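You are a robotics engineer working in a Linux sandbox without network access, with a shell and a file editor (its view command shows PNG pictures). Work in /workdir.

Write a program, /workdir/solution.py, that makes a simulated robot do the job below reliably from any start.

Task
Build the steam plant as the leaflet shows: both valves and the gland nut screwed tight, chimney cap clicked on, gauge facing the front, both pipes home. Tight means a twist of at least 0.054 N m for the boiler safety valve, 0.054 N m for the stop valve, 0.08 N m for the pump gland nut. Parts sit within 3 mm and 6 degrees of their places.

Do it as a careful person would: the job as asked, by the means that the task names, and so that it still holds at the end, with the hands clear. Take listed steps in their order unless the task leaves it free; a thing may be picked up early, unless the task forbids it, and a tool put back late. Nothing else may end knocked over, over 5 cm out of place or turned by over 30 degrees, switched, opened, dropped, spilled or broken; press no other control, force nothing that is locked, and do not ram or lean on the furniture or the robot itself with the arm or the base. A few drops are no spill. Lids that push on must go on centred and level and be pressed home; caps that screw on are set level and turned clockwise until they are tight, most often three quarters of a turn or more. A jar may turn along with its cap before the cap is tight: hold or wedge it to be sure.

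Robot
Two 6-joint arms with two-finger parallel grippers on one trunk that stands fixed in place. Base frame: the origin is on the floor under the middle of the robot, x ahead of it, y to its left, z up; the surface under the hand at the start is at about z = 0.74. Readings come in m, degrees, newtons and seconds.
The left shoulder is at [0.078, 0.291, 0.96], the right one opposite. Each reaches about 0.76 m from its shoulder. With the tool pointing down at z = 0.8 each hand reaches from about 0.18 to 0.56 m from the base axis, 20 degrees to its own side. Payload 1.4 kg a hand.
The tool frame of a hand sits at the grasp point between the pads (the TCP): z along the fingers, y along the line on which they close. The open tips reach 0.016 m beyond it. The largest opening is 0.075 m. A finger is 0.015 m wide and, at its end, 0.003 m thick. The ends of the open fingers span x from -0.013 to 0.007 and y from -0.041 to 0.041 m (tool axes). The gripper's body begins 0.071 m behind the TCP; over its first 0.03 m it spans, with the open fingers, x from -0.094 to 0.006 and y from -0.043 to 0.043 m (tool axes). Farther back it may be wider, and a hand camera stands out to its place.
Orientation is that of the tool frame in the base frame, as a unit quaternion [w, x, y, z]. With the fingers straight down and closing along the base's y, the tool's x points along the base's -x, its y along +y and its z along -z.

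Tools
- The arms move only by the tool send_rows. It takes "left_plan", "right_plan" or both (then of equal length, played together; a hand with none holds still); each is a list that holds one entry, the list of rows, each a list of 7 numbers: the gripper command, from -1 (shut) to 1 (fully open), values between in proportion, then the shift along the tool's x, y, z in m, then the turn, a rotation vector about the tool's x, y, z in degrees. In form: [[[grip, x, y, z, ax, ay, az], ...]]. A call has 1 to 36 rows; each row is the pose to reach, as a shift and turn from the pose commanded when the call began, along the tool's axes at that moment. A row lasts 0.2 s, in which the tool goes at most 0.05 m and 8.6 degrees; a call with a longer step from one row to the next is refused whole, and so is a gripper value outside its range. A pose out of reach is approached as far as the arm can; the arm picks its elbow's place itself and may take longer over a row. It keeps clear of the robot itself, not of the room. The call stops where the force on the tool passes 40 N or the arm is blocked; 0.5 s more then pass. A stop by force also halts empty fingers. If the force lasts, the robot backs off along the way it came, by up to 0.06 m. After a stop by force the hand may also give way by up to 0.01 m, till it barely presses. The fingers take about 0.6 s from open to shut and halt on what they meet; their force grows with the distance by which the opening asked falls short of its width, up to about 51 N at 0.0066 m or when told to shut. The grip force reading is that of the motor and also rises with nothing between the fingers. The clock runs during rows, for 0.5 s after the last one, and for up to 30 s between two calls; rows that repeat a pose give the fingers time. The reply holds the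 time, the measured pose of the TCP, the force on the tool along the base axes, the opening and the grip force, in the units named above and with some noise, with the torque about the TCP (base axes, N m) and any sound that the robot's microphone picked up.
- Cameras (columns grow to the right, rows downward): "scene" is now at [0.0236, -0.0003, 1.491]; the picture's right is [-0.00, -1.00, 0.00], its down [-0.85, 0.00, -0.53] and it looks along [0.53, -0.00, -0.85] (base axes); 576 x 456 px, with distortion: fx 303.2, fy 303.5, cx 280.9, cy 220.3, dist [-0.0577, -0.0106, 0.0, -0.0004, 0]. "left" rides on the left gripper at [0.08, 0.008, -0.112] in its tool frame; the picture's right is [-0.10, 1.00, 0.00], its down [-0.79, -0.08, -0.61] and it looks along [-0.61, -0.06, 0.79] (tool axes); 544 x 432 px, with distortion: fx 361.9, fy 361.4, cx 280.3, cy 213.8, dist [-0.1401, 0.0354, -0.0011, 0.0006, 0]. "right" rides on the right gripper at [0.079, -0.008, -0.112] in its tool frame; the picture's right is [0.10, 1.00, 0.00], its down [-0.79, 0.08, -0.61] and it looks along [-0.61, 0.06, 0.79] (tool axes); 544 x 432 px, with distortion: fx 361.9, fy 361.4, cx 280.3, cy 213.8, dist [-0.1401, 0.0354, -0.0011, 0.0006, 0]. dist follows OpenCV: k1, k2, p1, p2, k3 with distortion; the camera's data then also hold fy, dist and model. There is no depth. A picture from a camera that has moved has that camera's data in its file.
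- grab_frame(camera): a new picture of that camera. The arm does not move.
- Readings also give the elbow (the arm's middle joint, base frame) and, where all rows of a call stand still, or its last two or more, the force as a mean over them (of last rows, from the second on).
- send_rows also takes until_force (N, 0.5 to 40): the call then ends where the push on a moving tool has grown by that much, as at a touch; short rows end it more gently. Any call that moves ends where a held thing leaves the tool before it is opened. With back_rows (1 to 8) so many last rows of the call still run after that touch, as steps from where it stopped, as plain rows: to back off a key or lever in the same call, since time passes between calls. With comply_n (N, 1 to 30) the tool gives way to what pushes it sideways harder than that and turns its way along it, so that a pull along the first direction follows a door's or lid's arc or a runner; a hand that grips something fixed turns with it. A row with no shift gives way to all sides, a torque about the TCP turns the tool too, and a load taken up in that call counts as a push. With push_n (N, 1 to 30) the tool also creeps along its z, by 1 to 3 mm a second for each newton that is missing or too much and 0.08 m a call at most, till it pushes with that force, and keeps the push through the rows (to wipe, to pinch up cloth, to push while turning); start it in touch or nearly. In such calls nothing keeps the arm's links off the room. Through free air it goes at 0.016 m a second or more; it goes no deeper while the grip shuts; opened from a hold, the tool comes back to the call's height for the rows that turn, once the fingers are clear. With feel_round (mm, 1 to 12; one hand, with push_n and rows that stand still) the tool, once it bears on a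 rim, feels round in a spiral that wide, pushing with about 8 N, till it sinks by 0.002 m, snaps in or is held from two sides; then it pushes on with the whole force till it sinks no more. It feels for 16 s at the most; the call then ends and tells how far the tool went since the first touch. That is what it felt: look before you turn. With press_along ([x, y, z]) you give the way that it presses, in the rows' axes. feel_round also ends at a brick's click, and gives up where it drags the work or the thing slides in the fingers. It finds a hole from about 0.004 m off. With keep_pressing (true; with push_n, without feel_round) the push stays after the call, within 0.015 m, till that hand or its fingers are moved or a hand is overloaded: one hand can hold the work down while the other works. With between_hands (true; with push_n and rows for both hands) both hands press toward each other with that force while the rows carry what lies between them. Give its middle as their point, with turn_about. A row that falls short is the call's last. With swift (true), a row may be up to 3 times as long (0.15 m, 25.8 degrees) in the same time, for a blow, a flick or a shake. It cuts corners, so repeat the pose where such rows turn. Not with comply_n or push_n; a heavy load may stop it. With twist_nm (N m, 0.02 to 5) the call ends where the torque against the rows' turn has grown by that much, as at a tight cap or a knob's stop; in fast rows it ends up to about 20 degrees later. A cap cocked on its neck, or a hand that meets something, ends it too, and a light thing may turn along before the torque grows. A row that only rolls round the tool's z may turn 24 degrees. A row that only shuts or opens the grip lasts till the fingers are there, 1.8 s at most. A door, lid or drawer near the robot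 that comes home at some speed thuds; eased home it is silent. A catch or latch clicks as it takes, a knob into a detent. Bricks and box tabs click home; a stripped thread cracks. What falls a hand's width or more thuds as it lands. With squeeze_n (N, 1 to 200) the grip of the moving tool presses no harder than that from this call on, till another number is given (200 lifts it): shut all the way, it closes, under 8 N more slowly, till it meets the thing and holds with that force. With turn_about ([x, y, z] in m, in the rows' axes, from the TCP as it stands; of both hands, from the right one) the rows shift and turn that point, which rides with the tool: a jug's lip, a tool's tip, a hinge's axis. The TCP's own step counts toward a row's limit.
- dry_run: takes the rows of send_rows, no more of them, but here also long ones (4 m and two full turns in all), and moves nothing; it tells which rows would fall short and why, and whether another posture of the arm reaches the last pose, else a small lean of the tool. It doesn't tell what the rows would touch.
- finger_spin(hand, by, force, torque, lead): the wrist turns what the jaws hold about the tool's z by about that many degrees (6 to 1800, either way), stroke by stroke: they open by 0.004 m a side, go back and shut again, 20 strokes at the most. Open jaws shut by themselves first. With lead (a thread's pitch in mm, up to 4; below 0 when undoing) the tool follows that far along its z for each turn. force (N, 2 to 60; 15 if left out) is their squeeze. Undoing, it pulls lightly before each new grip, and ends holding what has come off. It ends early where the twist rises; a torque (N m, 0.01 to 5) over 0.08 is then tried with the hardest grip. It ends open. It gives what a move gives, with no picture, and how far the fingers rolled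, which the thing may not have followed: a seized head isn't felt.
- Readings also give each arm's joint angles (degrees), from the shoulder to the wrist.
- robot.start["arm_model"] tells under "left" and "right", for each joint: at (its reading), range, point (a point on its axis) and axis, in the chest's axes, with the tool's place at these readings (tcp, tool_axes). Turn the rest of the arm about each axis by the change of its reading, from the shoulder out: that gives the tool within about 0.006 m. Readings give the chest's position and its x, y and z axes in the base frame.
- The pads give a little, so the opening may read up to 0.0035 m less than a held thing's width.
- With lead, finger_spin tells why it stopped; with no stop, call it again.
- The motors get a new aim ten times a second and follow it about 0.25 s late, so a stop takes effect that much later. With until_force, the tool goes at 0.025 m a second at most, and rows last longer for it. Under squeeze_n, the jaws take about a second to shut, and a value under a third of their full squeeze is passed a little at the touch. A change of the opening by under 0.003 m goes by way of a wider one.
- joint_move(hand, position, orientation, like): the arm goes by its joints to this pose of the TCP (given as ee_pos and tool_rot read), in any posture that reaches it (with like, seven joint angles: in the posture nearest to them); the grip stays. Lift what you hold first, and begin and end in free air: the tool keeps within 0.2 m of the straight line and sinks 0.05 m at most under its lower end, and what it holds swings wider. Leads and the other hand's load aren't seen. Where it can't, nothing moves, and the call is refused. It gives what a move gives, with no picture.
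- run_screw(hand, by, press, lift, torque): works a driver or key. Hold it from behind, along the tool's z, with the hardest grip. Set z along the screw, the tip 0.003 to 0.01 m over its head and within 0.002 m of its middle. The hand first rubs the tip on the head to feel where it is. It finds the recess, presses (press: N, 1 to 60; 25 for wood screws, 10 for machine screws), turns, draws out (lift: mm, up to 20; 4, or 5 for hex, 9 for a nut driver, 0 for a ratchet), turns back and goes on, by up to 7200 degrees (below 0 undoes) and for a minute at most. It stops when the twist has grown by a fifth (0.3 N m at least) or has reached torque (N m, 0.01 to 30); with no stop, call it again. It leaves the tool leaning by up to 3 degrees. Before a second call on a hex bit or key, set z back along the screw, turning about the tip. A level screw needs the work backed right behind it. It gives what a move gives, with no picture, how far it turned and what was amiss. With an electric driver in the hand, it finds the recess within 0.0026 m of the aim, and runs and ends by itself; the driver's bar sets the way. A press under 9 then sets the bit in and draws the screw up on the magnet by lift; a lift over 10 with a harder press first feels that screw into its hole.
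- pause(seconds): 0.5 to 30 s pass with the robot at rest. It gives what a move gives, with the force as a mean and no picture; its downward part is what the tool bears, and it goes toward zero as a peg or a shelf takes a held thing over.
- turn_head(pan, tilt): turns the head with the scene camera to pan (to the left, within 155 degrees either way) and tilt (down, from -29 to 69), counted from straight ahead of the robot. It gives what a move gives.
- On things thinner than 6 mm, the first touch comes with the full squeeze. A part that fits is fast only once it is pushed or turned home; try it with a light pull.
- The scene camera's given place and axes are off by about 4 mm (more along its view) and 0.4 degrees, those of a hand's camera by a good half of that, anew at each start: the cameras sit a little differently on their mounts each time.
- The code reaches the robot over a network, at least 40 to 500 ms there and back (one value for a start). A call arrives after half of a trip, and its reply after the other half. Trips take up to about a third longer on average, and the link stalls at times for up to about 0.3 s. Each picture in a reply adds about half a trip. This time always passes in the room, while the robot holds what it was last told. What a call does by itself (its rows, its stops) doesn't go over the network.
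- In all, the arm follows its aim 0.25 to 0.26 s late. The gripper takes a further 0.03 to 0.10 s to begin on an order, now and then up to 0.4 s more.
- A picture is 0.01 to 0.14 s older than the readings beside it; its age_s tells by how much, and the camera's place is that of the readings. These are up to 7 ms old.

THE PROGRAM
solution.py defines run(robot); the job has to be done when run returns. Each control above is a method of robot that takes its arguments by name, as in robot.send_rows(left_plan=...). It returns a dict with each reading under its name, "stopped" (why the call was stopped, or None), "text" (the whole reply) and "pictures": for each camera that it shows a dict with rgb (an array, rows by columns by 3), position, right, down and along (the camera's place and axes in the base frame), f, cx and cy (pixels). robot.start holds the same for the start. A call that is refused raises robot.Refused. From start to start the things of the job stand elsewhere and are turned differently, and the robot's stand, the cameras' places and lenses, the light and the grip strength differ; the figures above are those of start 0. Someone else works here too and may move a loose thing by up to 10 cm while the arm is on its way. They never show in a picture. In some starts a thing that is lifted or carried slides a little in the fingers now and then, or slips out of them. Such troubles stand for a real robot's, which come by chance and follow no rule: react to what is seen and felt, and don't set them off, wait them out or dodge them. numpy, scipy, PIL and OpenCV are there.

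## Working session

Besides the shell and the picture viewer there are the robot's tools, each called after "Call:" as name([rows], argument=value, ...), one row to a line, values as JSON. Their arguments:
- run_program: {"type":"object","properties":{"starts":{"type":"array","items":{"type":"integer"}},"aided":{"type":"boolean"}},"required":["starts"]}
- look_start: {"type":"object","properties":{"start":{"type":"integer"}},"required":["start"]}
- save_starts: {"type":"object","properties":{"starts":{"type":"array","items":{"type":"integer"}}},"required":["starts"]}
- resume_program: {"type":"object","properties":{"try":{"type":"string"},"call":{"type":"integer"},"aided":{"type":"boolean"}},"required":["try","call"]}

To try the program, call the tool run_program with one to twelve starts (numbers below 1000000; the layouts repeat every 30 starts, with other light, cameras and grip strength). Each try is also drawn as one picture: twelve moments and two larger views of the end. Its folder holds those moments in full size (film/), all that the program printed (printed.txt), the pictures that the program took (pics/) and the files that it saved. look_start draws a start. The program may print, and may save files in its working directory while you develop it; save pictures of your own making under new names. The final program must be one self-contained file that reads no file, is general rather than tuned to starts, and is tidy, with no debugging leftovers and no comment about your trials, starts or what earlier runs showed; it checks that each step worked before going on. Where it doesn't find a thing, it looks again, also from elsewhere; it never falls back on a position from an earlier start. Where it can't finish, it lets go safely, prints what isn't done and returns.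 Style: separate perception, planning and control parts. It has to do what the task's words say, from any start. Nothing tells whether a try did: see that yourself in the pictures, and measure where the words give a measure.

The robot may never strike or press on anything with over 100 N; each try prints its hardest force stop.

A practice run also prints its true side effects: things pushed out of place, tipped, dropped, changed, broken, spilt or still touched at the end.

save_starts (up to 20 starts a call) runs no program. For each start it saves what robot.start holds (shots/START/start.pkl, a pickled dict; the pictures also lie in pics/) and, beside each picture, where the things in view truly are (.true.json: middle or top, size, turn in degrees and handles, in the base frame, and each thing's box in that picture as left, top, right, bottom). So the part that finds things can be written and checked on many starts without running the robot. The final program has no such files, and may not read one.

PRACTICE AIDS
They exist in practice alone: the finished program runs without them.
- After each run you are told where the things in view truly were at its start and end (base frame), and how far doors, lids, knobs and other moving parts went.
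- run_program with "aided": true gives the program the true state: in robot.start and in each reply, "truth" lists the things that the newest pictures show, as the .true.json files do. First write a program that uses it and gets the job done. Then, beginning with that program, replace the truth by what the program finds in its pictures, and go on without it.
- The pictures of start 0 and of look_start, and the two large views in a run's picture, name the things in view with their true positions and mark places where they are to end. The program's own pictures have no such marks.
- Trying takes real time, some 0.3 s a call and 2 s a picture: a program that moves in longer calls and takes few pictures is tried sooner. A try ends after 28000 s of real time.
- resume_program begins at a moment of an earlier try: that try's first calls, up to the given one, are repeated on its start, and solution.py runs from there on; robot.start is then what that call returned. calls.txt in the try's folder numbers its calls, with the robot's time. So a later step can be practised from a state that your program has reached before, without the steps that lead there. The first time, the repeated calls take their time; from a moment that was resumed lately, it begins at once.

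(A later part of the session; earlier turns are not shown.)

```bash
cd /workdir; cat src/00_geometry.py src/10_shape.py src/12_parts.py
```

```text
"""Builds the model steam plant with two arms.

Perception fits solid models of the parts to the edges in the pictures.
Planning searches grasps, regrasps and clear paths with a model of the arms.
Control servos a held part onto its seat, watched by both hand cameras.
"""
import itertools
from dataclasses import dataclass, field

import cv2
import numpy as np
from scipy.spatial import ConvexHull, cKDTree
from scipy.spatial.transform import Rotation

cv2.setNumThreads(1)

# =============================================================================
# Geometry
# =============================================================================

MM = 1e-3
DEG = np.pi / 180
X_AXIS, Y_AXIS, UP = np.eye(3)


def unit(v):
    v = np.asarray(v, float)
    return v / np.maximum(np.linalg.norm(v, axis=-1, keepdims=True), 1e-12)


def cross(a, b):
    a, b = np.asarray(a), np.asarray(b)
    return np.stack([a[..., 1] * b[..., 2] - a[..., 2] * b[..., 1],
                     a[..., 2] * b[..., 0] - a[..., 0] * b[..., 2],
                     a[..., 0] * b[..., 1] - a[..., 1] * b[..., 0]], -1)


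def dot(a, b):
    return np.einsum("...i,...i->...", a, b)


def rotation(vector):
    return cv2.Rodrigues(np.asarray(vector, float))[0]


def rotation_vector(matrix):
    return Rotation.from_matrix(matrix).as_rotvec()


def pose(rot=None, at=(0, 0, 0)):
    out = np.eye(4)
    if rot is not None:
        out[:3, :3] = rot
    out[:3, 3] = at
    return out


def shift(x=0.0, y=0.0, z=0.0):
    return pose(at=(x, y, z))


def turn(axis, angle, about=(0, 0, 0)):
    rot = rotation(np.asarray(axis, float) * angle)
    return pose(rot, about - rot @ np.asarray(about, float))


def inverse(frame):
    rot = frame[:3, :3].T
    return pose(rot, -rot @ frame[:3, 3])


def carry(frame, points):
    return np.asarray(points) @ frame[:3, :3].T + frame[:3, 3]


def twist_to_pose(twist):
    return pose(rotation(twist[3:]), twist[:3])


def twist_between(a, b):
    """The shift and turn that lead from pose a to pose b, in a's axes."""
    step = inverse(a) @ b
    return np.r_[step[:3, 3], rotation_vector(step[:3, :3])]


def blend(a, b, share):
    return a @ twist_to_pose(twist_between(a, b) * share)


def angle_between(a, b):
    return np.arccos(np.clip(dot(unit(a), unit(b)), -1, 1))


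def align(a, b):
    """The least rotation that takes direction a to direction b."""
    axis = cross(a, b)
    if np.linalg.norm(axis) < 1e-9:
        axis = basis(a)[:, 0]
    return rotation(unit(axis) * angle_between(a, b))


def spun_like(place, other):
    """A pose, spun about its z to come nearest to another."""
    rot = place[:3, :3].T @ other[:3, :3]
    return place @ turn(UP, np.arctan2(rot[1, 0] - rot[0, 1], rot[0, 0] + rot[1, 1]))


def basis(z):
    z = unit(z)
    x = X_AXIS if abs(z[0]) < 0.9 else Y_AXIS
    x = unit(x - z * (x @ z))
    return np.stack([x, cross(z, x), z], 1)


def heading(vector):
    return np.arctan2(vector[1], vector[0])


def wrap(angle):
    return (angle + np.pi) % (2 * np.pi) - np.pi


def tool_rotation(yaw, pitch, roll=0.0):
    """Fingers down, then leant by pitch toward the heading yaw, then rolled."""
    return (rotation(UP * yaw) @ rotation(-Y_AXIS * pitch) @ np.diag([-1.0, 1.0, -1.0])
            @ rotation(UP * roll))


# =============================================================================
# Solid models
# =============================================================================

EDGE_STEP = 1.2 * MM
SKIN_STEP = 2.5 * MM
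CREASE_WEIGHT = 0.5


def midpoints(length, step, most=60):
    count = int(np.clip(round(length / step), 1, most))
    return (np.arange(count) + 0.5) / count


class Shape:
    """A solid of turned and convex pieces, given in mm, sampled for seeing and touching."""

    def __init__(self, edge_step=EDGE_STEP, skin_step=SKIN_STEP):
        self.edge_step, self.skin_step = edge_step, skin_step
        self.blocks = []
        self._cones, self._edges, self._limbs, self._skin = [], [], [], []

    def turned(self, material, profile, at=(0, 0, 0), axis=UP, crease=CREASE_WEIGHT):
        """A body of revolution; the (radius, height) profile runs counter-clockwise."""
        profile, origin, axes = np.array(profile, float) * MM, np.array(at) * MM, basis(axis)
        runs = np.diff(profile, axis=0)
        normals = unit(np.stack([runs[:, 1], -runs[:, 0]], 1))

        def ring(radius, step):
            angle = 2 * np.pi * midpoints(max(2 * np.pi * radius, 8 * step), step, 90)
            return np.outer(np.cos(angle), axes[:, 0]) + np.outer(np.sin(angle), axes[:, 1])

        for (r0, z0), (r1, z1), (nr, nz) in zip(profile, profile[1:], normals):
            if abs(z1 - z0) < 1e-5:
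                z1 = z0 + 1e-5
            self._cones.append(np.r_[origin + axes[:, 2] * z0, axes[:, 2], z1 - z0, r0, r1])
            length = np.hypot(r1 - r0, z1 - z0)
            for share in midpoints(length, self.skin_step):
                r, z = r0 + (r1 - r0) * share, z0 + (z1 - z0) * share
                out = ring(r, self.skin_step)
                self._add_skin(origin + out * r + axes[:, 2] * z, out * nr + axes[:, 2] * nz,
                               material)
            if nr > 0.3:
                for share in midpoints(length, self.edge_step):
                    r, z = r0 + (r1 - r0) * share, z0 + (z1 - z0) * share
                    self._limbs.append(np.r_[origin + axes[:, 2] * z, axes[:, 2], r, nr, nz])
        for i, (r, z) in enumerate(profile):
            if r > 0:
                before, after = normals[max(i - 1, 0)], normals[min(i, len(normals) - 1)]
                sharp = before @ after < 0.65 or i in (0, len(profile) - 1)
                out = ring(r, self.edge_step)
                self._add_edge(origin + out * r + axes[:, 2] * z, cross(axes[:, 2], out),
                               out * before[0] + axes[:, 2] * before[1],
                               out * after[0] + axes[:, 2] * after[1], crease * sharp)
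        return self

    def rod(self, material, radius, low, high, **place):
        return self.turned(material, [(0, low), (radius, low), (radius, high), (0, high)], **place)

    def tube(self, material, radius, bore, low, high, floor=None, **place):
        """A rod bored from the top, down to its floor or right through."""
        wall = [(radius, low), (radius, high), (bore, high)]
        if floor is None:
            return self.turned(material, [(bore, low)] + wall + [(bore, low)], **place)
        return self.turned(material, [(0, low)] + wall + [(bore, floor), (0, floor)], **place)

    def bent(self, material, radius, path):
        for a, b in zip(path, path[1:]):
            run = np.subtract(b, a)
            self.turned(material, [(radius, 0), (radius, np.linalg.norm(run))], at=a,
                        axis=unit(run), crease=0)
        return self

    def convex(self, material, corners, crease=CREASE_WEIGHT):
        corners = np.array(corners, float) * MM
        hull = ConvexHull(corners)
        self.blocks.append((np.unique(hull.equations.round(6), axis=0), corners))
        for i, (face, others) in enumerate(zip(hull.simplices, hull.neighbors)):
            normal = hull.equations[i, :3]
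            a, b, c = corners[face]
            u, v = np.meshgrid(midpoints(np.linalg.norm(b - a), self.skin_step, 120),
                               midpoints(np.linalg.norm(c - a), self.skin_step, 120))
            keep = u + v <= 1
            inside = a + np.outer(u[keep], b - a) + np.outer(v[keep], c - a)
            self._add_skin(np.vstack([inside, a, b, c]), normal, material)
            for k, j in enumerate(others):
                other = hull.equations[j, :3]
                if j > i and normal @ other < 0.9999:
                    p, q = corners[np.sort(np.delete(face, k))]
                    share = midpoints(np.linalg.norm(q - p), self.edge_step, 120)
                    self._add_edge(p + np.outer(share, q - p), unit(q - p), normal, other,
                                   crease * (normal @ other < 0.3))
        return self

    def box(self, material, x, y, z, **look):
        return self.convex(material, list(itertools.product(x, y, z)), **look)

    def mark(self, radius, at, axis=UP, weight=CREASE_WEIGHT):
        """A circle drawn on the surface, such as the rim of a small hole."""
        axes = basis(axis)
        angle = 2 * np.pi * midpoints(2 * np.pi * radius * MM, self.edge_step * 0.8)
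        out = np.outer(np.cos(angle), axes[:, 0]) + np.outer(np.sin(angle), axes[:, 1])
        self._add_edge((at + out * radius) * MM, cross(axes[:, 2], out), axes[:, 2], axes[:, 2],
                       weight)
        return self

    def _add_edge(self, points, tangent, before, after, crease):
        columns = [np.broadcast_to(v, points.shape) for v in (points, tangent, before, after)]
        self._edges.append(np.c_[np.hstack(columns), np.full(len(points), crease)])

    def _add_skin(self, points, normal, material):
        self._skin.append(np.c_[points, np.broadcast_to(normal, points.shape),
                                np.full(len(points), material)])

    def done(self):
        self.cones = np.array(self._cones).reshape(-1, 9)
        self.limbs = np.array(self._limbs).reshape(-1, 9)
        self.edges = np.vstack(self._edges)
        skin = np.vstack(self._skin)
        self.skin, self.skin_normal, self.material = skin[:, :3], skin[:, 3:6], skin[:, 6].astype(int)
        every = np.vstack([self.skin, self.edges[:, :3]])
        self.hull = every[ConvexHull(every).vertices]
        self.low, self.high = every.min(0), every.max(0)
        self.middle = (self.low + self.high) / 2
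        self.radius = np.linalg.norm(every - self.middle, axis=1).max()
        return self

    def outline(self, eye):
        """Edges that face an eye: points, tangents, outward normals, weights, silhouette flags."""
        points, tangent = self.edges[:, :3], self.edges[:, 3:6]
        before, after = self.edges[:, 6:9], self.edges[:, 9:12]
        sight = eye - points
        front_a, front_b = dot(before, sight) > 0, dot(after, sight) > 0
        rim = front_a ^ front_b
        weight = np.where(rim, 1.0, self.edges[:, 12] * front_a)
        groups = [(points, tangent, unit(before + after), weight, rim)]
        if len(self.limbs):
            centre, axis = self.limbs[:, :3], self.limbs[:, 3:6]
            radius, nr, nz = self.limbs[:, 6:].T
            height = dot(eye - centre, axis)
            flat = eye - centre - axis * height[:, None]
            cosine = (nr * radius - nz * height) / (nr * np.linalg.norm(flat, axis=1) + 1e-9)
            sine = np.sqrt(np.maximum(1 - cosine ** 2, 0))
            flat = unit(flat)
            for side in (1, -1):
                out = flat * cosine[:, None] + cross(axis, flat) * (side * sine)[:, None]
                groups.append((centre + out * radius[:, None],
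                               axis * nr[:, None] - out * nz[:, None],
                               out * nr[:, None] + axis * nz[:, None],
                               1.0 * (sine > 0.05), np.ones(len(sine), bool)))
        return [np.concatenate(column) for column in zip(*groups)]

    def hides(self, points, eye):
        """Which of the points the solid hides from an eye (all in its own frame)."""
        hidden = np.zeros(len(points), bool)
        ray = points - eye
        reach = np.clip(ray @ (self.middle - eye) / dot(ray, ray), 0, 1)
        near = np.linalg.norm(eye + ray * reach[:, None] - self.middle, axis=1) < self.radius
        if not near.any():
            return hidden
        ray = ray[near]
        hit = np.zeros(len(ray), bool)
        for planes, _ in self.blocks:
            rate = ray @ planes[:, :3].T
            when = -(planes[:, :3] @ eye + planes[:, 3]) / np.where(abs(rate) < 1e-12, 1e-12, rate)
            enter = np.where(rate < 0, when, 0).max(1)
            hit |= enter < np.where(rate >= 0, when, 1).min(1).clip(max=1)
        if len(self.cones):
            offset, axis = eye - self.cones[:, :3], self.cones[:, 3:6]
            length, r0, r1 = self.cones[:, 6:].T
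            slope, z0, rise = (r1 - r0) / length, dot(offset, axis), ray @ axis.T
            r = r0 + slope * z0
            a = dot(ray, ray)[:, None] - rise ** 2 * (1 + slope ** 2)
            b = ray @ offset.T - rise * (z0 + r * slope)
            square = b * b - a * (dot(offset, offset) - z0 ** 2 - r ** 2)
            root = np.sqrt(np.maximum(square, 0))
            for sign in (1, -1):
                when = (sign * root - b) / np.where(abs(a) < 1e-15, 1e-15, a)
                share = (z0 + rise * when) / length
                hit |= ((square > 0) & (when > 0) & (when < 1) & (share >= 0) & (share <= 1)).any(1)
        hidden[near] = hit
        return hidden


# Each part's frame: z up from its lowest face, x to the plant's right, y to its back.

(BRASS, COPPER, BRONZE, LAGGING, BLACK, STEEL, MESH, WHITE, RED, ENAMEL, WOOD, MAT,
 TABLE) = range(13)


def add_lugs(shape, material, hole, reach, low, high, half_width, bore):
    for side in (1, -1):
        shape.box(material, (-half_width, half_width), (side * (reach - 17), side * reach),
                  (low, high))
        if bore:
            shape.mark(bore, (0, side * hole, high), weight=1.0)


def add_pin(shape, x, y, z, radius, height, taper):
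    shape.turned(STEEL, [(radius, 0), (radius, height - taper), (radius / 2, height), (0, height)],
                 at=(x, y, z), crease=0)


def board_shape(half_x=360.1, half_y=149.7, top=9):
    return Shape(6 * MM, 15 * MM).box(MAT, (-half_x, half_x), (-half_y, half_y), (0, top)).done()


def bedplate_shape(half_x=137.6, half_y=51.3, top=7.2, boiler_x=-95.2, pump_x=11.1, tank_x=98.3,
                   boiler_pin=36.1, pump_pin=19, tank_pin=32.1, pin=2.3, pin_height=7.7, taper=2.8,
                   label_left=-70.1, label_right=0.1, label_front=-47.3, label_back=-40.2):
    shape = Shape(3 * MM, 5 * MM).box(ENAMEL, (-half_x, half_x), (-half_y, half_y), (0, top))
    shape.edge_step = 1.5 * MM
    shape.box(BRASS, (label_left, label_right), (label_front, label_back), (top, top + 0.2))
    shape.edge_step, shape.skin_step = 0.8 * MM, SKIN_STEP
    add_pin(shape, boiler_x, 0, top, pin, pin_height, taper)
    for x, y in (boiler_x, boiler_pin), (pump_x, pump_pin), (tank_x, tank_pin):
        add_pin(shape, x, y, top, pin, pin_height, taper)
        add_pin(shape, x, -y, top, pin, pin_height, taper)
    return shape.done()


def leaflet_shape(half_width=210, back=130, top=274):
    side = [(0, 0), (back, top), (back, 0)]
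    corners = [(x, y, z) for x in (-half_width, half_width) for y, z in side]
    return Shape(6 * MM, 3.5 * MM).convex(WHITE, corners, crease=0).done()


def holder_shape(radius=9.1, bore=4.1, top=11.3):
    return Shape().tube(WOOD, radius, bore, 0, top, floor=3).done()


def cup_shape(radius=11.9, bore=6.1, top=25.7):
    return holder_shape(radius, bore, top)


def burner_shape(radius=16.9, face=14.8, top=17.2):
    shape = Shape().turned(BRASS, [(0, 0), (radius, 0), (radius, top), (face, top)])
    return shape.turned(WHITE, [(face, top), (0, top)], crease=0).done()


def firebox_shape(radius=28.2, bore=24.9, top=44.8, hole=36, reach=42.6, lug=4.8, half_width=6.8,
                  pin=2.4, pin_height=7.2):
    shape = Shape().tube(BLACK, radius, bore, 0, top, crease=0.3)
    add_lugs(shape, BLACK, hole, reach, 0, lug, half_width, 0)
    add_lugs(shape, BLACK, hole, reach, top - lug, top, half_width, 0)
    for side in (1, -1):
        add_pin(shape, 0, side * hole, top, pin, pin_height, 2)
    return shape.done()


def boiler_shape(radius=28.1, foot=5.3, band_a=20.5, band_b=62.6, band=4.4, rim=82, shoulder=86.8, crown=87.6,
                 hole=35.9, reach=42.7, lug=4.3, half_width=7.1, spigot=6, spigot_top=99.8,
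                 bush_x=-19.4, bush=7.3, bush_top=96.4, stud_x=19.6, stud=2.9, stud_top=97.4, boss=6.9,
                 boss_top=90.8, cup=6.6, cup_bore=4.9, pipe_x=37.9, pipe_low=0.1, pipe_top=16.1,
                 gauge_y=-36.8, gauge_low=59.8, gauge_top=77.1):
    shape = Shape().turned(COPPER, [(0, 0), (radius, 0), (radius, foot)], crease=0.3)
    heights = [foot, band_a, band_a + band, band_b, band_b + band, rim]
    for i, (low, high) in enumerate(zip(heights, heights[1:])):
        shape.turned(BRASS if i % 2 else LAGGING, [(radius, low), (radius, high)], crease=i % 2)
    shape.turned(COPPER, [(radius, rim), (radius, shoulder), (spigot, crown),
                          (spigot, spigot_top - 1.5), (spigot - 1.5, spigot_top), (0, spigot_top)])
    add_lugs(shape, COPPER, hole, reach, 0, lug, half_width, 2.6)
    shape.tube(BRONZE, bush, 4.5, shoulder, bush_top, floor=crown, at=(bush_x, 0, 0))
    shape.rod(BRONZE, boss, shoulder, boss_top, at=(stud_x, 0, 0))
    shape.rod(BRASS, stud, boss_top, stud_top, at=(stud_x, 0, 0))
    shape.tube(BRASS, cup, cup_bore, pipe_low, pipe_top, floor=pipe_low + 6, at=(pipe_x, 0, 0))
    shape.tube(BRASS, cup, cup_bore, gauge_low, gauge_top, floor=gauge_low + 6, at=(0, gauge_y, 0))
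    return shape.done()


def safety_valve_shape(thread=3.5, seat=6.3, nut=7.8, nut_top=10.9, body=7.8, body_top=27.3, cap=5.4,
                       top=30.7):
    shape = Shape().turned(BRASS, [(0, 0), (thread - 0.6, 0), (thread, 0.6), (thread, seat),
                                   (nut, seat), (nut, nut_top), (body - 1.5, nut_top + 0.1),
                                   (body, nut_top + 2), (body, body_top), (cap, body_top + 1)],
                           crease=0.3)
    return shape.turned(STEEL, [(cap, body_top + 1), (cap, top - 1), (0, top)]).done()


def stop_valve_shape(body=6.6, body_top=14.6, stem=3.5, wheel=7.8, wheel_low=20.6, top=29.9):
    shape = Shape().turned(BRASS, [(0, 0), (body, 0), (body, body_top), (stem, body_top + 0.5)])
    shape.turned(COPPER, [(stem, body_top + 0.5), (stem, wheel_low)], crease=0)
    return shape.turned(RED, [(0, wheel_low), (wheel - 1, wheel_low), (wheel, wheel_low + 1),
                              (wheel, top - 1), (wheel - 1, top), (0, top)]).done()


def add_union(shape, x, tip, seat, nut, nut_top):
    shape.turned(BRASS, [(0, 0), (tip - 1.2, 0), (tip, 2), (tip, seat), (nut, seat), (nut, nut_top),
                         (0, nut_top)], at=(x, 0, 0), crease=0.3)


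def gauge_shape(tip=4, seat=10.7, nut=5.8, nut_top=18.2, stem=2.3, centre=39.4, case=14.8, bezel=15.9,
                dial=13.8, front=7, back=6.5):
    shape = Shape()
    add_union(shape, 0, tip, seat, nut, nut_top)
    shape.turned(COPPER, [(stem, nut_top), (stem, centre - case)], crease=0)
    place = dict(at=(0, 0, centre), axis=-Y_AXIS)
    shape.turned(BRASS, [(0, -back), (case, -back), (case, front - 3), (bezel, front - 2),
                         (bezel, front), (dial, front)], **place)
    return shape.turned(WHITE, [(dial, front), (0, front)], crease=0.5, **place).done()


def chimney_shape(radius=9.1, shoulder=66.4, spigot=7.3, top=74.5):
    return Shape().turned(BLACK, [(6.4, 12), (6.4, 0), (radius, 0), (radius, shoulder),
                                  (spigot, shoulder), (spigot, top - 1.5), (spigot - 1.5, top),
                                  (0, top)], crease=0.2).done()


def cap_shape(skirt=10.5, flare=9.5, brim=13.9, brim_low=11, brim_high=11.7, crown=11.6, bore=7.7, top=15.9):
    return Shape().turned(COPPER, [(bore, 0), (skirt, 0), (skirt, flare), (brim, brim_low),
                                   (brim, brim_high), (crown, top), (bore, top), (bore, 0)]).done()


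def pump_shape(half_x=26.4, half_y=11.4, base=13.3, hole=19.1, reach=25.8, lug=4.5, half_width=6.9, barrel=9.4,
               barrel_top=65.8, neck=7.8, neck_bore=5.8, top=72.4, column=6.7, column_x=20,
               column_top=61.4, column_bore=4.7):
    shape = Shape().box(BRONZE, (-half_x, half_x), (-half_y, half_y), (0, base))
    add_lugs(shape, BRONZE, hole, reach, 0, lug, half_width, 2.6)
    shape.rod(BRONZE, barrel, base, barrel_top)
    shape.tube(BRASS, neck, neck_bore, barrel_top, top, floor=barrel_top + 1)
    for side in (1, -1):
        shape.tube(BRONZE, column, column_bore, base, column_top, floor=column_top - 10,
                   at=(side * column_x, 0, 0))
    return shape.done()


def tank_shape(radius=24.8, bore=22.6, top=57.7, hole=32.1, reach=38.7, lug=4.9, half_width=6.8, column=6.7,
               column_x=-32.9, column_low=0, column_top=61.6, column_bore=4.5, pin=3, pin_top=10):
    shape = Shape().tube(COPPER, radius, bore, 0, top, floor=3)
    add_lugs(shape, COPPER, hole, reach, 0, lug, half_width, 2.6)
    shape.rod(BRASS, pin, 3, pin_top)
    return shape.tube(BRASS, column, column_bore, column_low, column_top, floor=column_top - 10,
                      at=(column_x, 0, 0)).done()


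def strainer_shape(radius=9, foot=6.1, head=33.9, shoulder=39.8, knob=3, neck=42.5, top=44.5):
    shape = Shape().turned(STEEL, [(5, 6), (5, 0), (radius, 0), (radius, foot)], crease=0.6)
    shape.turned(MESH, [(radius, foot), (radius, head)], crease=0)
    return shape.turned(STEEL, [(radius, head), (radius, shoulder), (knob, neck), (knob, top),
                                (0, top)], crease=0.6).done()


def nut_shape(radius=11.7, bore=6.4, top=15.8):
    return Shape().tube(BRASS, radius, bore, 0, top).done()


def lid_shape(plug=21.5, seat=7.3, radius=25.2, rim=8.5, knob=6.9, neck=15.6, top=26.6):
    return Shape().turned(BRASS, [(0, 0), (plug, 0), (plug, seat), (radius, seat), (radius, rim),
                                  (knob, neck), (knob, top - 1.5), (knob - 1.5, top),
                                  (0, top)]).done()


def ram_shape(rod=4.8, neck=67, waist=6.9, knob=11.1, knob_low=70.3, knob_high=81, brow=7.6, brow_z=84.3,
              top=86.7):
    shape = Shape().turned(STEEL, [(0, 0), (rod, 0), (rod, neck)])
    return shape.turned(BLACK, [(0, neck), (waist, neck), (knob, knob_low), (knob, knob_high),
                                (brow, brow_z), (0, top)], crease=0).done()


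def pipe_shape(half_span, top, tip=2.8, seat=9, nut=5.2, nut_top=17, radius=3, bend=11):
    shape = Shape()
    arc = [(half_span - bend + bend * np.cos(a), 0, top - radius - bend + bend * np.sin(a))
           for a in np.linspace(0, np.pi / 2, 5)]
    leg = [(half_span, 0, nut_top)] + arc
    shape.bent(COPPER, radius, leg + [(-x, y, z) for x, y, z in leg[::-1]])
    for side in (1, -1):
        add_union(shape, side * half_span, tip, seat, nut, nut_top)
    return shape.done()


def wide_pipe_shape(half_span=24.1, top=59.7, bend=11.8, radius=2.9, nut=5.9, nut_top=17.3):
    return pipe_shape(half_span, top, bend=bend, radius=radius, nut=nut, nut_top=nut_top)


def narrow_pipe_shape(half_span=17, top=47.6, bend=11.8, radius=2.9, nut=5.8, nut_top=17.3):
    return pipe_shape(half_span, top, bend=bend, radius=radius, nut=nut, nut_top=nut_top)
```

```bash
cd /workdir; cat src/14_hand_shape.py src/16_kinds.py src/20_fit.py src/24_colour.py
```

```text
# The gripper in its tool frame; a finger's y counts outward from its pad.

def finger_shape(side, tip=16.2, tip_back=-7, tip_front=5.3, tip_inner=0.7, tip_thick=3.6, waist=-13.3,
                 waist_back=-29.3, waist_inner=0.9, waist_thick=7.2, heel=-54.5, heel_back=-61.3,
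                 heel_inner=2.3, heel_thick=24.2, front=7.2, root=-66):
    def section(z, x, y):
        return [(a, side * b, z) for a in x for b in y]

    joint = section(waist, (waist_back, front), (waist_inner, waist_thick))
    shape = Shape(1.2 * MM, 4 * MM)
    shape.convex(BLACK, joint + section(tip, (tip_back, tip_front), (tip_inner, tip_thick)), crease=0)
    shape.convex(BLACK, joint + [corner for z in (heel, root) for corner in section(
        z, (heel_back, front), (heel_inner, heel_thick))], crease=0).done()
    height = shape.edges[:, 2] / MM
    shape.edges = shape.edges[(abs(height - waist) > 0.01) & (height > heel + 10)]
    return shape


def slider_shape(side):
    across = (-88, 7) if side > 0 else (-94, 1)
    return Shape(5 * MM, 6 * MM).box(BLACK, across, (-37 * side, 24 * side), (-73, -64)).done()


def palm_shape():
    shape = Shape(5 * MM, 6 * MM).box(BLACK, (-94, 7), (-43, 43), (-101, -71))
    shape.convex(BLACK, [(-44 + 36 * np.cos(a), 36 * np.sin(a), z) for z in (-101, -200)
                         for a in np.arange(8) * np.pi / 4])
    return shape.done()


def camera_shape():
    return Shape(5 * MM, 6 * MM).box(BLACK, (-15, 15), (-15, 15), (-28, 2)).done()

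# =============================================================================
# The plant: its parts, where they sit and where they may be gripped
# =============================================================================

ROUND = 0


@dataclass
class Grip:
    """A section that the jaws may close on, across its axis (mm, degrees).

    depth is how far past the TCP its middle lies between the fingers. A spin of 0 closes
    along the part's y, one of 90 along its x; without spins, any will do."""
    at: tuple
    width: float
    depth: float
    spins: tuple = None
    axis: tuple = (0, 0, 1)
    cost: float = 0.0


@dataclass
class Kind:
    """A part: it sits on its base at seat, and is engaged over the last entry mm of its way down.

    It is pressed home with so many newtons, or screwed down by thread mm. In a well that many mm
    deep the jaws may let go shy mm above the seat, and open by only play mm."""
    name: str
    shape: Shape
    symmetry: int
    base: str
    seat: tuple
    entry: float
    grips: list
    stands: bool = True
    press: float = 5.0
    clicks: bool = False
    thread: float = 0.0
    well: float = 0.0
    shy: float = 0.0
    play: float = 6.0

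    @property
    def seat_pose(self):
        return pose(at=np.array(self.seat) * MM)

    @property
    def rim(self):
        """The height over the seat from which the part is free to move aside."""
        return max(self.entry, self.well) * MM

    @property
    def twins(self):
        """The turns about its own axis that leave the part looking the same."""
        count = self.symmetry or 1
        return [turn(UP, 2 * np.pi * i / count) for i in range(count)]


ACROSS_X, ACROSS_Y = (90, 270), (0, 180)


def pipe_grips(half_span, top):
    return [Grip((0, 0, top - 2.9), 5.8, 6, axis=(1, 0, 0)),
            Grip((0, 0, top - 20), 2 * half_span + 5.8, 6, ACROSS_X, cost=0.5)]


KINDS = {kind.name: kind for kind in [
    Kind("burner", burner_shape(), ROUND, "bedplate", (-95.2, 0, 8), 7,
         [Grip((0, 0, 12.5), 33.8, 10)]),
    Kind("firebox", firebox_shape(), 2, "bedplate", (-95.2, 0, 8), 7,
         [Grip((0, 0, 30), 56.4, 3)]),
    Kind("boiler", boiler_shape(), 1, "firebox", (0, 0, 45.1), 6.9,
         [Grip((0, 0, 68), 56.2, 2), Grip((0, 0, 46), 56.2, 2)]),
    Kind("safety valve", safety_valve_shape(), ROUND, "boiler", (-19.4, 0, 90.8), 5.6,
         [Grip((0, 0, 23), 15.6, 9)], stands=False, thread=3),
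    Kind("stop valve", stop_valve_shape(), ROUND, "boiler", (19.6, 0, 90.8), 6.6,
         [Grip((0, 0, 25.5), 15.6, 9)], thread=3),
    Kind("gauge", gauge_shape(), 1, "boiler", (0, -36.8, 67.4), 9.7,
         [Grip((0, 0, 39.4), 31, 7, ACROSS_X), Grip((0, 0, 42), 13.5, 7, ACROSS_Y),
          Grip((0, 0, 39.4), 31, 10, axis=(0, 1, 0), cost=1.5), Grip((0, 0, 15), 11.6, 10, cost=2.5)],
         stands=False),
    Kind("chimney", chimney_shape(), ROUND, "boiler", (0, 0, 87.6), 12.2,
         [Grip((0, 0, 56), 18.2, 6)]),
    Kind("cap", cap_shape(), ROUND, "chimney", (0, 0, 66.9), 7.6,
         [Grip((0, 0, 12), 27.8, 10)], press=12, clicks=True),
    Kind("tank", tank_shape(), 1, "bedplate", (98.3, 0, 8), 7,
         [Grip((0, 0, 42), 49.6, 3), Grip((-7.4, 0, 42), 64.4, 3, ACROSS_X, cost=0.5)]),
    Kind("pump", pump_shape(), 2, "bedplate", (11.1, 0, 8), 7,
         [Grip((0, 0, 48), 53.4, 3, ACROSS_X), Grip((0, 0, 54), 18.8, 5, ACROSS_Y),
          Grip((20, 0, 52), 13.4, 10, cost=2.5), Grip((-20, 0, 52), 13.4, 10, cost=2.5)]),
    Kind("strainer", strainer_shape(), ROUND, "tank", (0, 0, 3), 7,
         [Grip((0, 0, 37), 18, 10), Grip((0, 0, 26), 18, 6)], well=55, shy=4, play=3),
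    Kind("gland nut", nut_shape(), ROUND, "pump", (0, 0, 65.8), 6.6,
         [Grip((0, 0, 12), 23.4, 10)], thread=3),
    Kind("lid", lid_shape(), ROUND, "tank", (0, 0, 50.4), 7.3,
         [Grip((0, 0, 25), 13.8, 11)]),
    Kind("ram", ram_shape(), ROUND, "pump", (0, 0, 14.6), 67,
         [Grip((0, 0, 76), 22.2, 8), Grip((0, 0, 56), 9.6, 10, cost=1.0)], stands=False),
    Kind("wide pipe", wide_pipe_shape(), 2, "bedplate", (-33.1, 0, 60.2), 9,
         pipe_grips(24.1, 59.7), stands=False),
    Kind("narrow pipe", narrow_pipe_shape(), 2, "bedplate", (48.25, 0, 60.5), 9,
         pipe_grips(17, 47.6), stands=False),
]}


def resting_poses(kind):
    """The ways the part may rest on a level floor at the origin, upright first."""
    shape = kind.shape
    centre = shape.skin.mean(0)
    hull = ConvexHull(shape.hull - centre)
    normals, heights = hull.equations[:, :3], -hull.equations[:, 3]
    around = np.arange(8) * np.pi / 4
    nudges = unit(np.c_[0.15 * np.cos(around), 0.15 * np.sin(around), np.ones(8)])
    downs = [-UP]
    for down in normals[np.argsort(heights)]:
        if kind.symmetry == ROUND:
            down = np.array([np.hypot(*down[:2]), 0, down[2]])
        if max(carry(twin, down) @ other for other in downs for twin in kind.twins) < 0.93:
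            lifts = (hull.points @ basis(down) @ np.vstack([UP, nudges]).T).max(0)
            if lifts[1:].min() > lifts[0] - 0.06 * MM:
                downs.append(down)
    poses = []
    for down in downs:
        rot = align(down, -UP)
        poses.append(pose(rot, np.r_[-(rot @ shape.middle)[:2], -(shape.hull @ rot[2]).min()]))
    return poses


def turned_poses(kind, rest, step):
    """A resting pose at all headings that differ."""
    order = 1 if abs(rest[2, 2]) < 0.99 else kind.symmetry
    headings = np.arange(0, 2 * np.pi / order - 1e-6, step) if order else [0]
    return [turn(UP, angle) @ rest for angle in headings]

# =============================================================================
# Perception: fitting poses to picture edges
# =============================================================================

def information(position, angle):
    """Inverse covariance of a pose from standard deviations, single or by axis."""
    spread = np.r_[np.broadcast_to(position, 3), np.broadcast_to(angle, 3)]
    return np.diag(spread ** -2.0)


class Frame:
    """A pose relative to a parent frame. With a prior it is free to move in a fit."""

    def __init__(self, local, parent=None):
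        self.local, self.parent = np.array(local), parent
        self.prior = self.info = None

    @property
    def world(self):
        return self.local if self.parent is None else self.parent.world @ self.local

    def chain(self):
        return [self] + (self.parent.chain() if self.parent else [])

    def loosen(self, info, prior=None):
        self.prior, self.info = (self.local.copy() if prior is None else prior), info
        return self

    def loosen_about(self, point, info):
        """Frees the frame with a prior on its motion at a point, all in the parent's axes."""
        rot = self.local[:3, :3]
        motion = np.kron(np.eye(2), rot)
        motion[:3, 3:] = cross(np.eye(3), point - self.local[:3, 3]).T @ rot
        return self.loosen(motion.T @ info @ motion)


class Body(Frame):
    def __init__(self, name, shape, local, parent=None):
        super().__init__(local, parent)
        self.name, self.shape = name, shape

    @property
    def middle(self):
        return carry(self.world, self.shape.middle)


class Camera(Frame):
    """A lens with its pose (x right, y down, z along the view) and the robot's parts before it."""

    def __init__(self, picture, local, parent=None):
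        super().__init__(local, parent)
        self.size = np.array(picture["rgb"].shape[1::-1])
        self.focal = np.array([picture["f"], picture.get("fy", picture["f"])])
        self.centre = np.array([picture["cx"], picture["cy"]])
        self.lens = np.array(picture.get("dist", np.zeros(5)), float)
        self.screens = []

    def pixels(self, points):
        """Picture positions of points given in the camera's frame."""
        flat = points[..., :2] / np.maximum(points[..., 2:], 1e-3)
        x, y = flat[..., 0], flat[..., 1]
        k1, k2, p1, p2, _ = self.lens
        r2 = np.minimum(x * x + y * y, 2.0)
        gain = 1 + r2 * (k1 + k2 * r2)
        bent = np.stack([x * gain + 2 * p1 * x * y + p2 * (r2 + 2 * x * x),
                         y * gain + 2 * p2 * x * y + p1 * (r2 + 2 * y * y)], -1)
        return bent * self.focal + self.centre

    def project(self, points):
        return self.pixels(carry(inverse(self.world), points))

    def rays(self, pixels):
        matrix = np.array([[self.focal[0], 0, self.centre[0]], [0, self.focal[1], self.centre[1]],
                           [0, 0, 1]])
        flat = cv2.undistortPoints(np.float64(pixels).reshape(-1, 1, 2), matrix, self.lens)[:, 0]
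        return unit(np.c_[flat, np.ones(len(flat))]) @ self.world[:3, :3].T

    def on_level(self, pixels, height):
        eye, rays = self.world[:3, 3], self.rays(pixels)
        return eye + rays * ((height - eye[2]) / np.minimum(rays[:, 2], -1e-3))[:, None]

    def contains(self, pixels, margin=3):
        return ((pixels > margin) & (pixels < self.size - 1 - margin)).all(-1)

    def may_show(self, body):
        middle = carry(inverse(self.world), body.middle)
        near = body.shape.radius / np.linalg.norm(middle)
        return near > 0.5 or middle[2] > 0 and self.contains(self.pixels(middle), -near * self.focal[0])

    def sees(self, points, bodies):
        """Which world points are in the picture and hidden by none of the bodies."""
        local = carry(inverse(self.world), points)
        seen = (local[:, 2] > 0.03) & self.contains(self.pixels(local))
        for body in list(bodies) + self.screens:
            if not seen.any():
                break
            to_body = inverse(body.world)
            index = np.flatnonzero(seen)
            seen[index] = ~body.shape.hides(carry(to_body, points[index]),
                                            carry(to_body, self.world[:3, 3]))
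        return seen


class View(Camera):
    """A camera with the picture that it took."""

    def __init__(self, picture, local, parent=None):
        super().__init__(picture, local, parent)
        self.image = cv2.GaussianBlur(np.uint8(picture["rgb"]), (0, 0), 0.6)
        self.grain = abs(np.diff(np.float32(self.image[::3]), axis=1)).clip(max=4).mean() + 0.3
        self.learn = lambda before, correction, after: None
        self.forget()

    def forget(self):
        """Drops the maps derived from the picture, which take much memory."""
        self._edge_maps = {}

    def sample(self, pixels):
        grid = np.float32(pixels).reshape(-1, pixels.shape[-2], 2)
        values = cv2.remap(self.image, grid, None, cv2.INTER_LINEAR, borderMode=cv2.BORDER_REPLICATE)
        return np.float32(values).reshape(pixels.shape[:-1] + (3,))

    def edge_maps(self, blur):
        """For each of a few directions, how near a picture edge across that direction lies."""
        if blur not in self._edge_maps:
            colour = self.image @ COLOUR_AXES
            dx, dy = (cv2.Sobel(colour, cv2.CV_32F, *d) / 8 for d in ((1, 0), (0, 1)))
            xx, yy, xy = dot(dx, dx), dot(dy, dy), dot(dx, dy)
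            angle, size = 0.5 * np.arctan2(2 * xy, xx - yy), np.sqrt(xx + yy)
            ratio = size / (2.0 * self.grain + 0.035 * colour[..., 0])
            crest = (size / (cv2.dilate(size, np.ones((3, 3))) + 1e-6)) ** 4
            strength = crest * ratio ** 3 / (1 + ratio ** 3)
            maps = []
            for direction in np.arange(DIRECTIONS) * np.pi / DIRECTIONS:
                layer = np.float32(strength * np.cos(angle - direction) ** 10)
                near = np.minimum(cv2.GaussianBlur(layer, (0, 0), blur) * 1.6 * blur, 1)
                maps.append(near - 0.6 * cv2.blur(near, (int(8 * blur) + 1,) * 2))
            self._edge_maps[blur] = np.pad(np.float32(maps), [(0, 0)] + [(MAP_MARGIN,) * 2] * 2)
        return self._edge_maps[blur]


COLOUR_AXES = np.float32([[0.33, 0.34, 0.33], [0.9, -0.9, 0], [0.4, 0.4, -0.8]]).T
PROFILE_STEP = 0.5
DIRECTIONS = 8
MAP_MARGIN = 80


class Outline:
    """The visible edges of one body in one view, and their matches in the picture."""

    def __init__(self, view, body, others=(), spacing=2.0):
        self.view, self.body = view, body
        world = body.world
        eye = carry(inverse(world), view.world[:3, 3])
        points, tangent, normal, weight, rim = body.shape.outline(eye)
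        index = np.flatnonzero(weight > 0)
        cell = np.c_[view.project(carry(world, points[index])) // spacing,
                     np.linalg.norm(points[index] - eye, axis=1) // (4 * MM)].astype(np.int64)
        order = np.argsort(-weight[index], kind="stable")
        keys = (cell @ [1 << 40, 1 << 20, 1])[order]
        index = index[order[np.unique(keys, return_index=True)[1]]]
        probes = points[index] + 0.25 * MM * normal[index] + MM * unit(eye - points[index])
        self.index = index[view.sees(carry(world, probes), {body, *others})]
        self.points, self.tangent = points[self.index], tangent[self.index]
        self.normal, self.weight, self.rim = normal[self.index], weight[self.index], rim[self.index]

    def __len__(self):
        return len(self.points)

    def place(self):
        """Projects the edges: their pixels and the directions across them, outward."""
        to_camera = inverse(self.view.world) @ self.body.world
        self.camera_points = carry(to_camera, self.points)
        self.pixels = self.view.pixels(self.camera_points)
        along, out = (self.view.pixels(self.camera_points + 1e-4 * v @ to_camera[:3, :3].T)
                      - self.pixels for v in (self.tangent, self.normal))
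        self.along = unit(along)
        self.across = self.along[:, ::-1] * [1, -1]
        self.across *= np.where(dot(self.across, out) < 0, -1, 1)[:, None]

    def search(self, reach):
        """Finds the edges in the picture within reach of each model edge, with their strength."""
        self.place()
        steps = np.arange(-reach - 2, reach + 2.01, PROFILE_STEP)
        line = self.pixels[:, None] + self.across[:, None] * steps[:, None]
        colour = sum(self.view.sample(line + side * self.along[:, None]) for side in (-1, 0, 1)) / 3
        colour = colour @ COLOUR_AXES
        change = np.linalg.norm(colour[:, 3:] - colour[:, :-3], axis=2) / 1.5
        light = (colour[:, 3:, 0] + colour[:, :-3, 0]) / 2
        left, mid, right = change[:, :-2], change[:, 1:-1], change[:, 2:]
        peak = (mid > left) & (mid >= right)
        centre = (steps[3:] + steps[:-3])[1:-1] / 2
        self.offsets = centre + PROFILE_STEP * 0.5 * (left - right) / np.minimum(
            left - 2 * mid + right, -1e-6) * peak
        ratio = mid / (2.0 * self.view.grain + 0.035 * light[:, 1:-1])
        self.strength = peak * ratio ** 3 / (1 + ratio ** 3) * (1 + 0.25 * np.log1p(ratio))
        self.anchor, self.direction = self.pixels, self.across

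    def match(self, spread):
        """Soft assignment: the miss of each edge in pixels, and how much it counts."""
        self.place()
        miss = self.offsets - dot(self.pixels - self.anchor, self.direction)[:, None]
        chance = self.strength * np.exp(-0.5 * (miss / spread) ** 2)
        total = chance.sum(1) + 1e-9
        mean = (chance * miss).sum(1) / total
        scatter = np.maximum((chance * miss ** 2).sum(1) / total - mean ** 2, 0)
        return mean, self.weight * total / (total + 0.2) / (1 + 2 * scatter / spread ** 2)

    def gradient(self):
        """How each edge's pixel offset changes as its point moves in the world."""
        point = self.camera_points
        flat = point[:, :2] / point[:, 2:]
        r2 = dot(flat, flat)[:, None]
        k1, k2 = self.view.lens[:2]
        across = self.direction * self.view.focal
        across = (across * (1 + r2 * (k1 + k2 * r2))
                  + 2 * (k1 + 2 * k2 * r2) * flat * dot(flat, across)[:, None])
        return (np.c_[across, -dot(across, flat)] / point[:, 2:]) @ self.view.world[:3, :3].T

    def slide(self, reach, blur):
        """Summed edge evidence for every shift of the whole outline by up to reach pixels."""
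        self.place()
        maps, side = self.view.edge_maps(blur), 2 * reach + 1
        bins = np.round(np.arctan2(self.across[:, 1], self.across[:, 0]) / np.pi * DIRECTIONS)
        corners = np.round(self.pixels.clip(0, self.view.size - 1)).astype(int) + MAP_MARGIN - reach
        score = np.zeros((side, side), np.float32)
        for (u, v), layer, weight in zip(corners, bins.astype(int) % DIRECTIONS, self.weight):
            score += maps[layer, v:v + side, u:u + side] * np.float32(weight)
        return score

    def support(self, spread=0.9):
        """The share of the edges that the picture bears out."""
        if len(self) < 5:
            return 0.0
        self.search(2)
        found = np.minimum(self.strength, 1) * np.exp(-0.5 * (self.offsets / spread) ** 2)
        return float(np.average(found.max(1), weights=self.weight ** 2))


EDGE_NOISE = 1.2


def normal_equations(outlines, free, spread):
    count = 6 * len(free)
    matrix, vector = np.zeros((count, count)), np.zeros(count)
    for outline in outlines:
        miss, weight = outline.match(spread)
        gradient, world = outline.gradient(), carry(outline.body.world, outline.points)
        jacobian = np.zeros((len(miss), count))
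        moved, watching = outline.body.chain(), outline.view.chain()
        for i, frame in enumerate(free):
            sign = (frame in moved) - (frame in watching)
            if sign:
                place = frame.world
                local = gradient @ place[:3, :3]
                jacobian[:, 6 * i:6 * i + 6] = sign * np.c_[
                    local, cross(carry(inverse(place), world), local)]
        weighted = jacobian.T * (weight / (EDGE_NOISE ** 2 + spread ** 2))
        matrix += weighted @ jacobian
        vector += weighted @ miss
    for i, frame in enumerate(free):
        block = slice(6 * i, 6 * i + 6)
        matrix[block, block] += frame.info
        vector[block] -= frame.info @ twist_between(frame.prior, frame.local)
    return matrix, vector


def fit(pairs, free, others=(), spreads=(4, 2, 1, 0.7), rounds=4):
    """Moves the free frames till the bodies' edges meet the pictures' edges.

    Returns the outlines by (view, body) and each free frame's covariance."""
    matrix, outlines = np.eye(6 * len(free)), {}
    for stage, spread in enumerate(spreads):
        if stage in (0, len(spreads) - 2):
            outlines = {pair: Outline(*pair, others) for pair in pairs}
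        seen = [outline for outline in outlines.values() if len(outline) > 4]
        for outline in seen:
            outline.search(np.ceil(2.5 * spread + 1))
        for _ in range(rounds):
            matrix, vector = normal_equations(seen, free, spread)
            step = np.linalg.solve(matrix, vector).reshape(-1, 6)
            for frame, twist in zip(free, step):
                frame.local = frame.local @ twist_to_pose(1.3 * twist)
    covariance = np.linalg.inv(matrix)
    return outlines, [covariance[6 * i:6 * i + 6, 6 * i:6 * i + 6] for i in range(len(free))]


def best_shift(score):
    row, column = np.unravel_index(score.argmax(), score.shape)
    return np.array([column, row]) - len(score) // 2

# =============================================================================
# Perception: what the colours of a picture speak for
# =============================================================================

# Brightness, redness and yellowness as logarithms, taken against the board's colour:
# for each material their means, spreads and correlations.
TONES = {
    BRASS: ((-0.26, 0.20, 0.47), (0.24, 0.06, 0.15), (-0.5, -0.5, 0.7)),
    COPPER: ((-0.37, 0.39, 0.26), (0.26, 0.14, 0.11), (-0.6, -0.6, 0.8)),
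    BRONZE: ((-0.58, 0.36, 0.37), (0.19, 0.09, 0.10), (-0.6, -0.6, 0.85)),
    LAGGING: ((-0.96, 0.50, 0.34), (0.18, 0.08, 0.10), (-0.3, 0.2, 0.1)),
    BLACK: ((-1.20, 0.07, 0.00), (0.26, 0.06, 0.08), (0.0, 0.1, 0.7)),
    STEEL: ((0.04, 0.09, -0.02), (0.26, 0.07, 0.08), (-0.5, -0.5, 0.5)),
    MESH: ((-0.50, 0.08, 0.01), (0.15, 0.06, 0.06), (-0.2, -0.2, 0.8)),
    WHITE: ((0.22, 0.08, 0.01), (0.14, 0.03, 0.06), (0.0, 0.0, 0.7)),
    RED: ((-0.59, 0.88, 0.07), (0.17, 0.23, 0.06), (-0.6, -0.5, -0.1)),
    ENAMEL: ((-0.67, 0.82, 0.00), (0.11, 0.15, 0.03), (-0.2, -0.3, 0.0)),
    MAT: ((-0.03, 0.00, 0.00), (0.12, 0.03, 0.03), (-0.6, -0.7, 0.8)),
    TABLE: ((0.08, 0.17, 0.18), (0.11, 0.03, 0.03), (-0.5, -0.4, 0.7)),
}
SURROUNDINGS = ((-0.02, 0, 0), (0.09, 0.02, 0.02), (-0.3, -0.3, 0.4))
TONE_AXES = np.float32([[1 / 3, 1 / 3, 1 / 3], [1, -1, 0], [0, 1, -1]]).T
PART_MATERIALS = range(RED + 1)
ODDS_SCALE = 50
USUAL_MAT = (145.0, 148.0, 128.0)


def tones(colours):
    return np.log(np.float32(colours) + 10) @ TONE_AXES


def likelihood(tone, mean, spread, links):
    """A heavy-tailed density of tones."""
    ab, ac, bc = links
    root = np.linalg.cholesky(np.array([[1, ab, ac], [ab, 1, bc], [ac, bc, 1]]) * np.outer(spread, spread))
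    white = (tone - np.float32(mean)) @ np.float32(np.linalg.inv(root).T)
    return (1 + dot(white, white) / 5) ** -4 / np.float32(np.diag(root).prod())


def cover(mask, view, body):
    """Blanks a body's convex outline in a mask."""
    points = carry(inverse(view.world) @ body.world, body.shape.skin)
    points = points[points[:, 2] > 0.02]
    if len(points) > 2:
        outline = cv2.convexHull(np.int32(view.pixels(points).clip(-3000, 3000)))
        cv2.fillConvexPoly(mask, outline, 0)
        cv2.polylines(mask, [outline], True, 0, 5)


def colour_evidence(view, scene):
    """For each pixel and material, the log odds that a part of that material shows there."""
    mat = scene.mat_tone(view)
    tone = tones(view.image) - mat
    window = 2 * int(0.07 * view.focal[0] / (view.world[2, 3] - TABLE_HEIGHT)) + 1
    around = tones(cv2.medianBlur(view.image, min(window, 151))) - mat
    ground = likelihood(tone - around, *SURROUNDINGS) + 0.3 * sum(
        likelihood(tone, *TONES[material]) for material in (MAT, TABLE))
    plate = np.ones(tone.shape[:2], np.uint8)
    cover(plate, view, scene.bedplate)
    ground += likelihood(tone, *TONES[ENAMEL]) * (1 - plate)
    odds = np.stack([likelihood(tone, *TONES[material]) for material in PART_MATERIALS], -1)
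    any_part = odds.mean(-1, keepdims=True) + 0.05
    odds = (odds + 0.08 * any_part) / (0.25 * ground[..., None] + 0.4 * any_part)
    return np.int8(np.log(odds).clip(-2, 2) * ODDS_SCALE)


def open_pixels(view, bodies):
    """The mask of pixels that neither the robot nor one of the bodies takes up."""
    mask = np.ones(view.size[::-1], np.uint8)
    for body in view.screens + bodies:
        cover(mask, view, body)
    return mask
```

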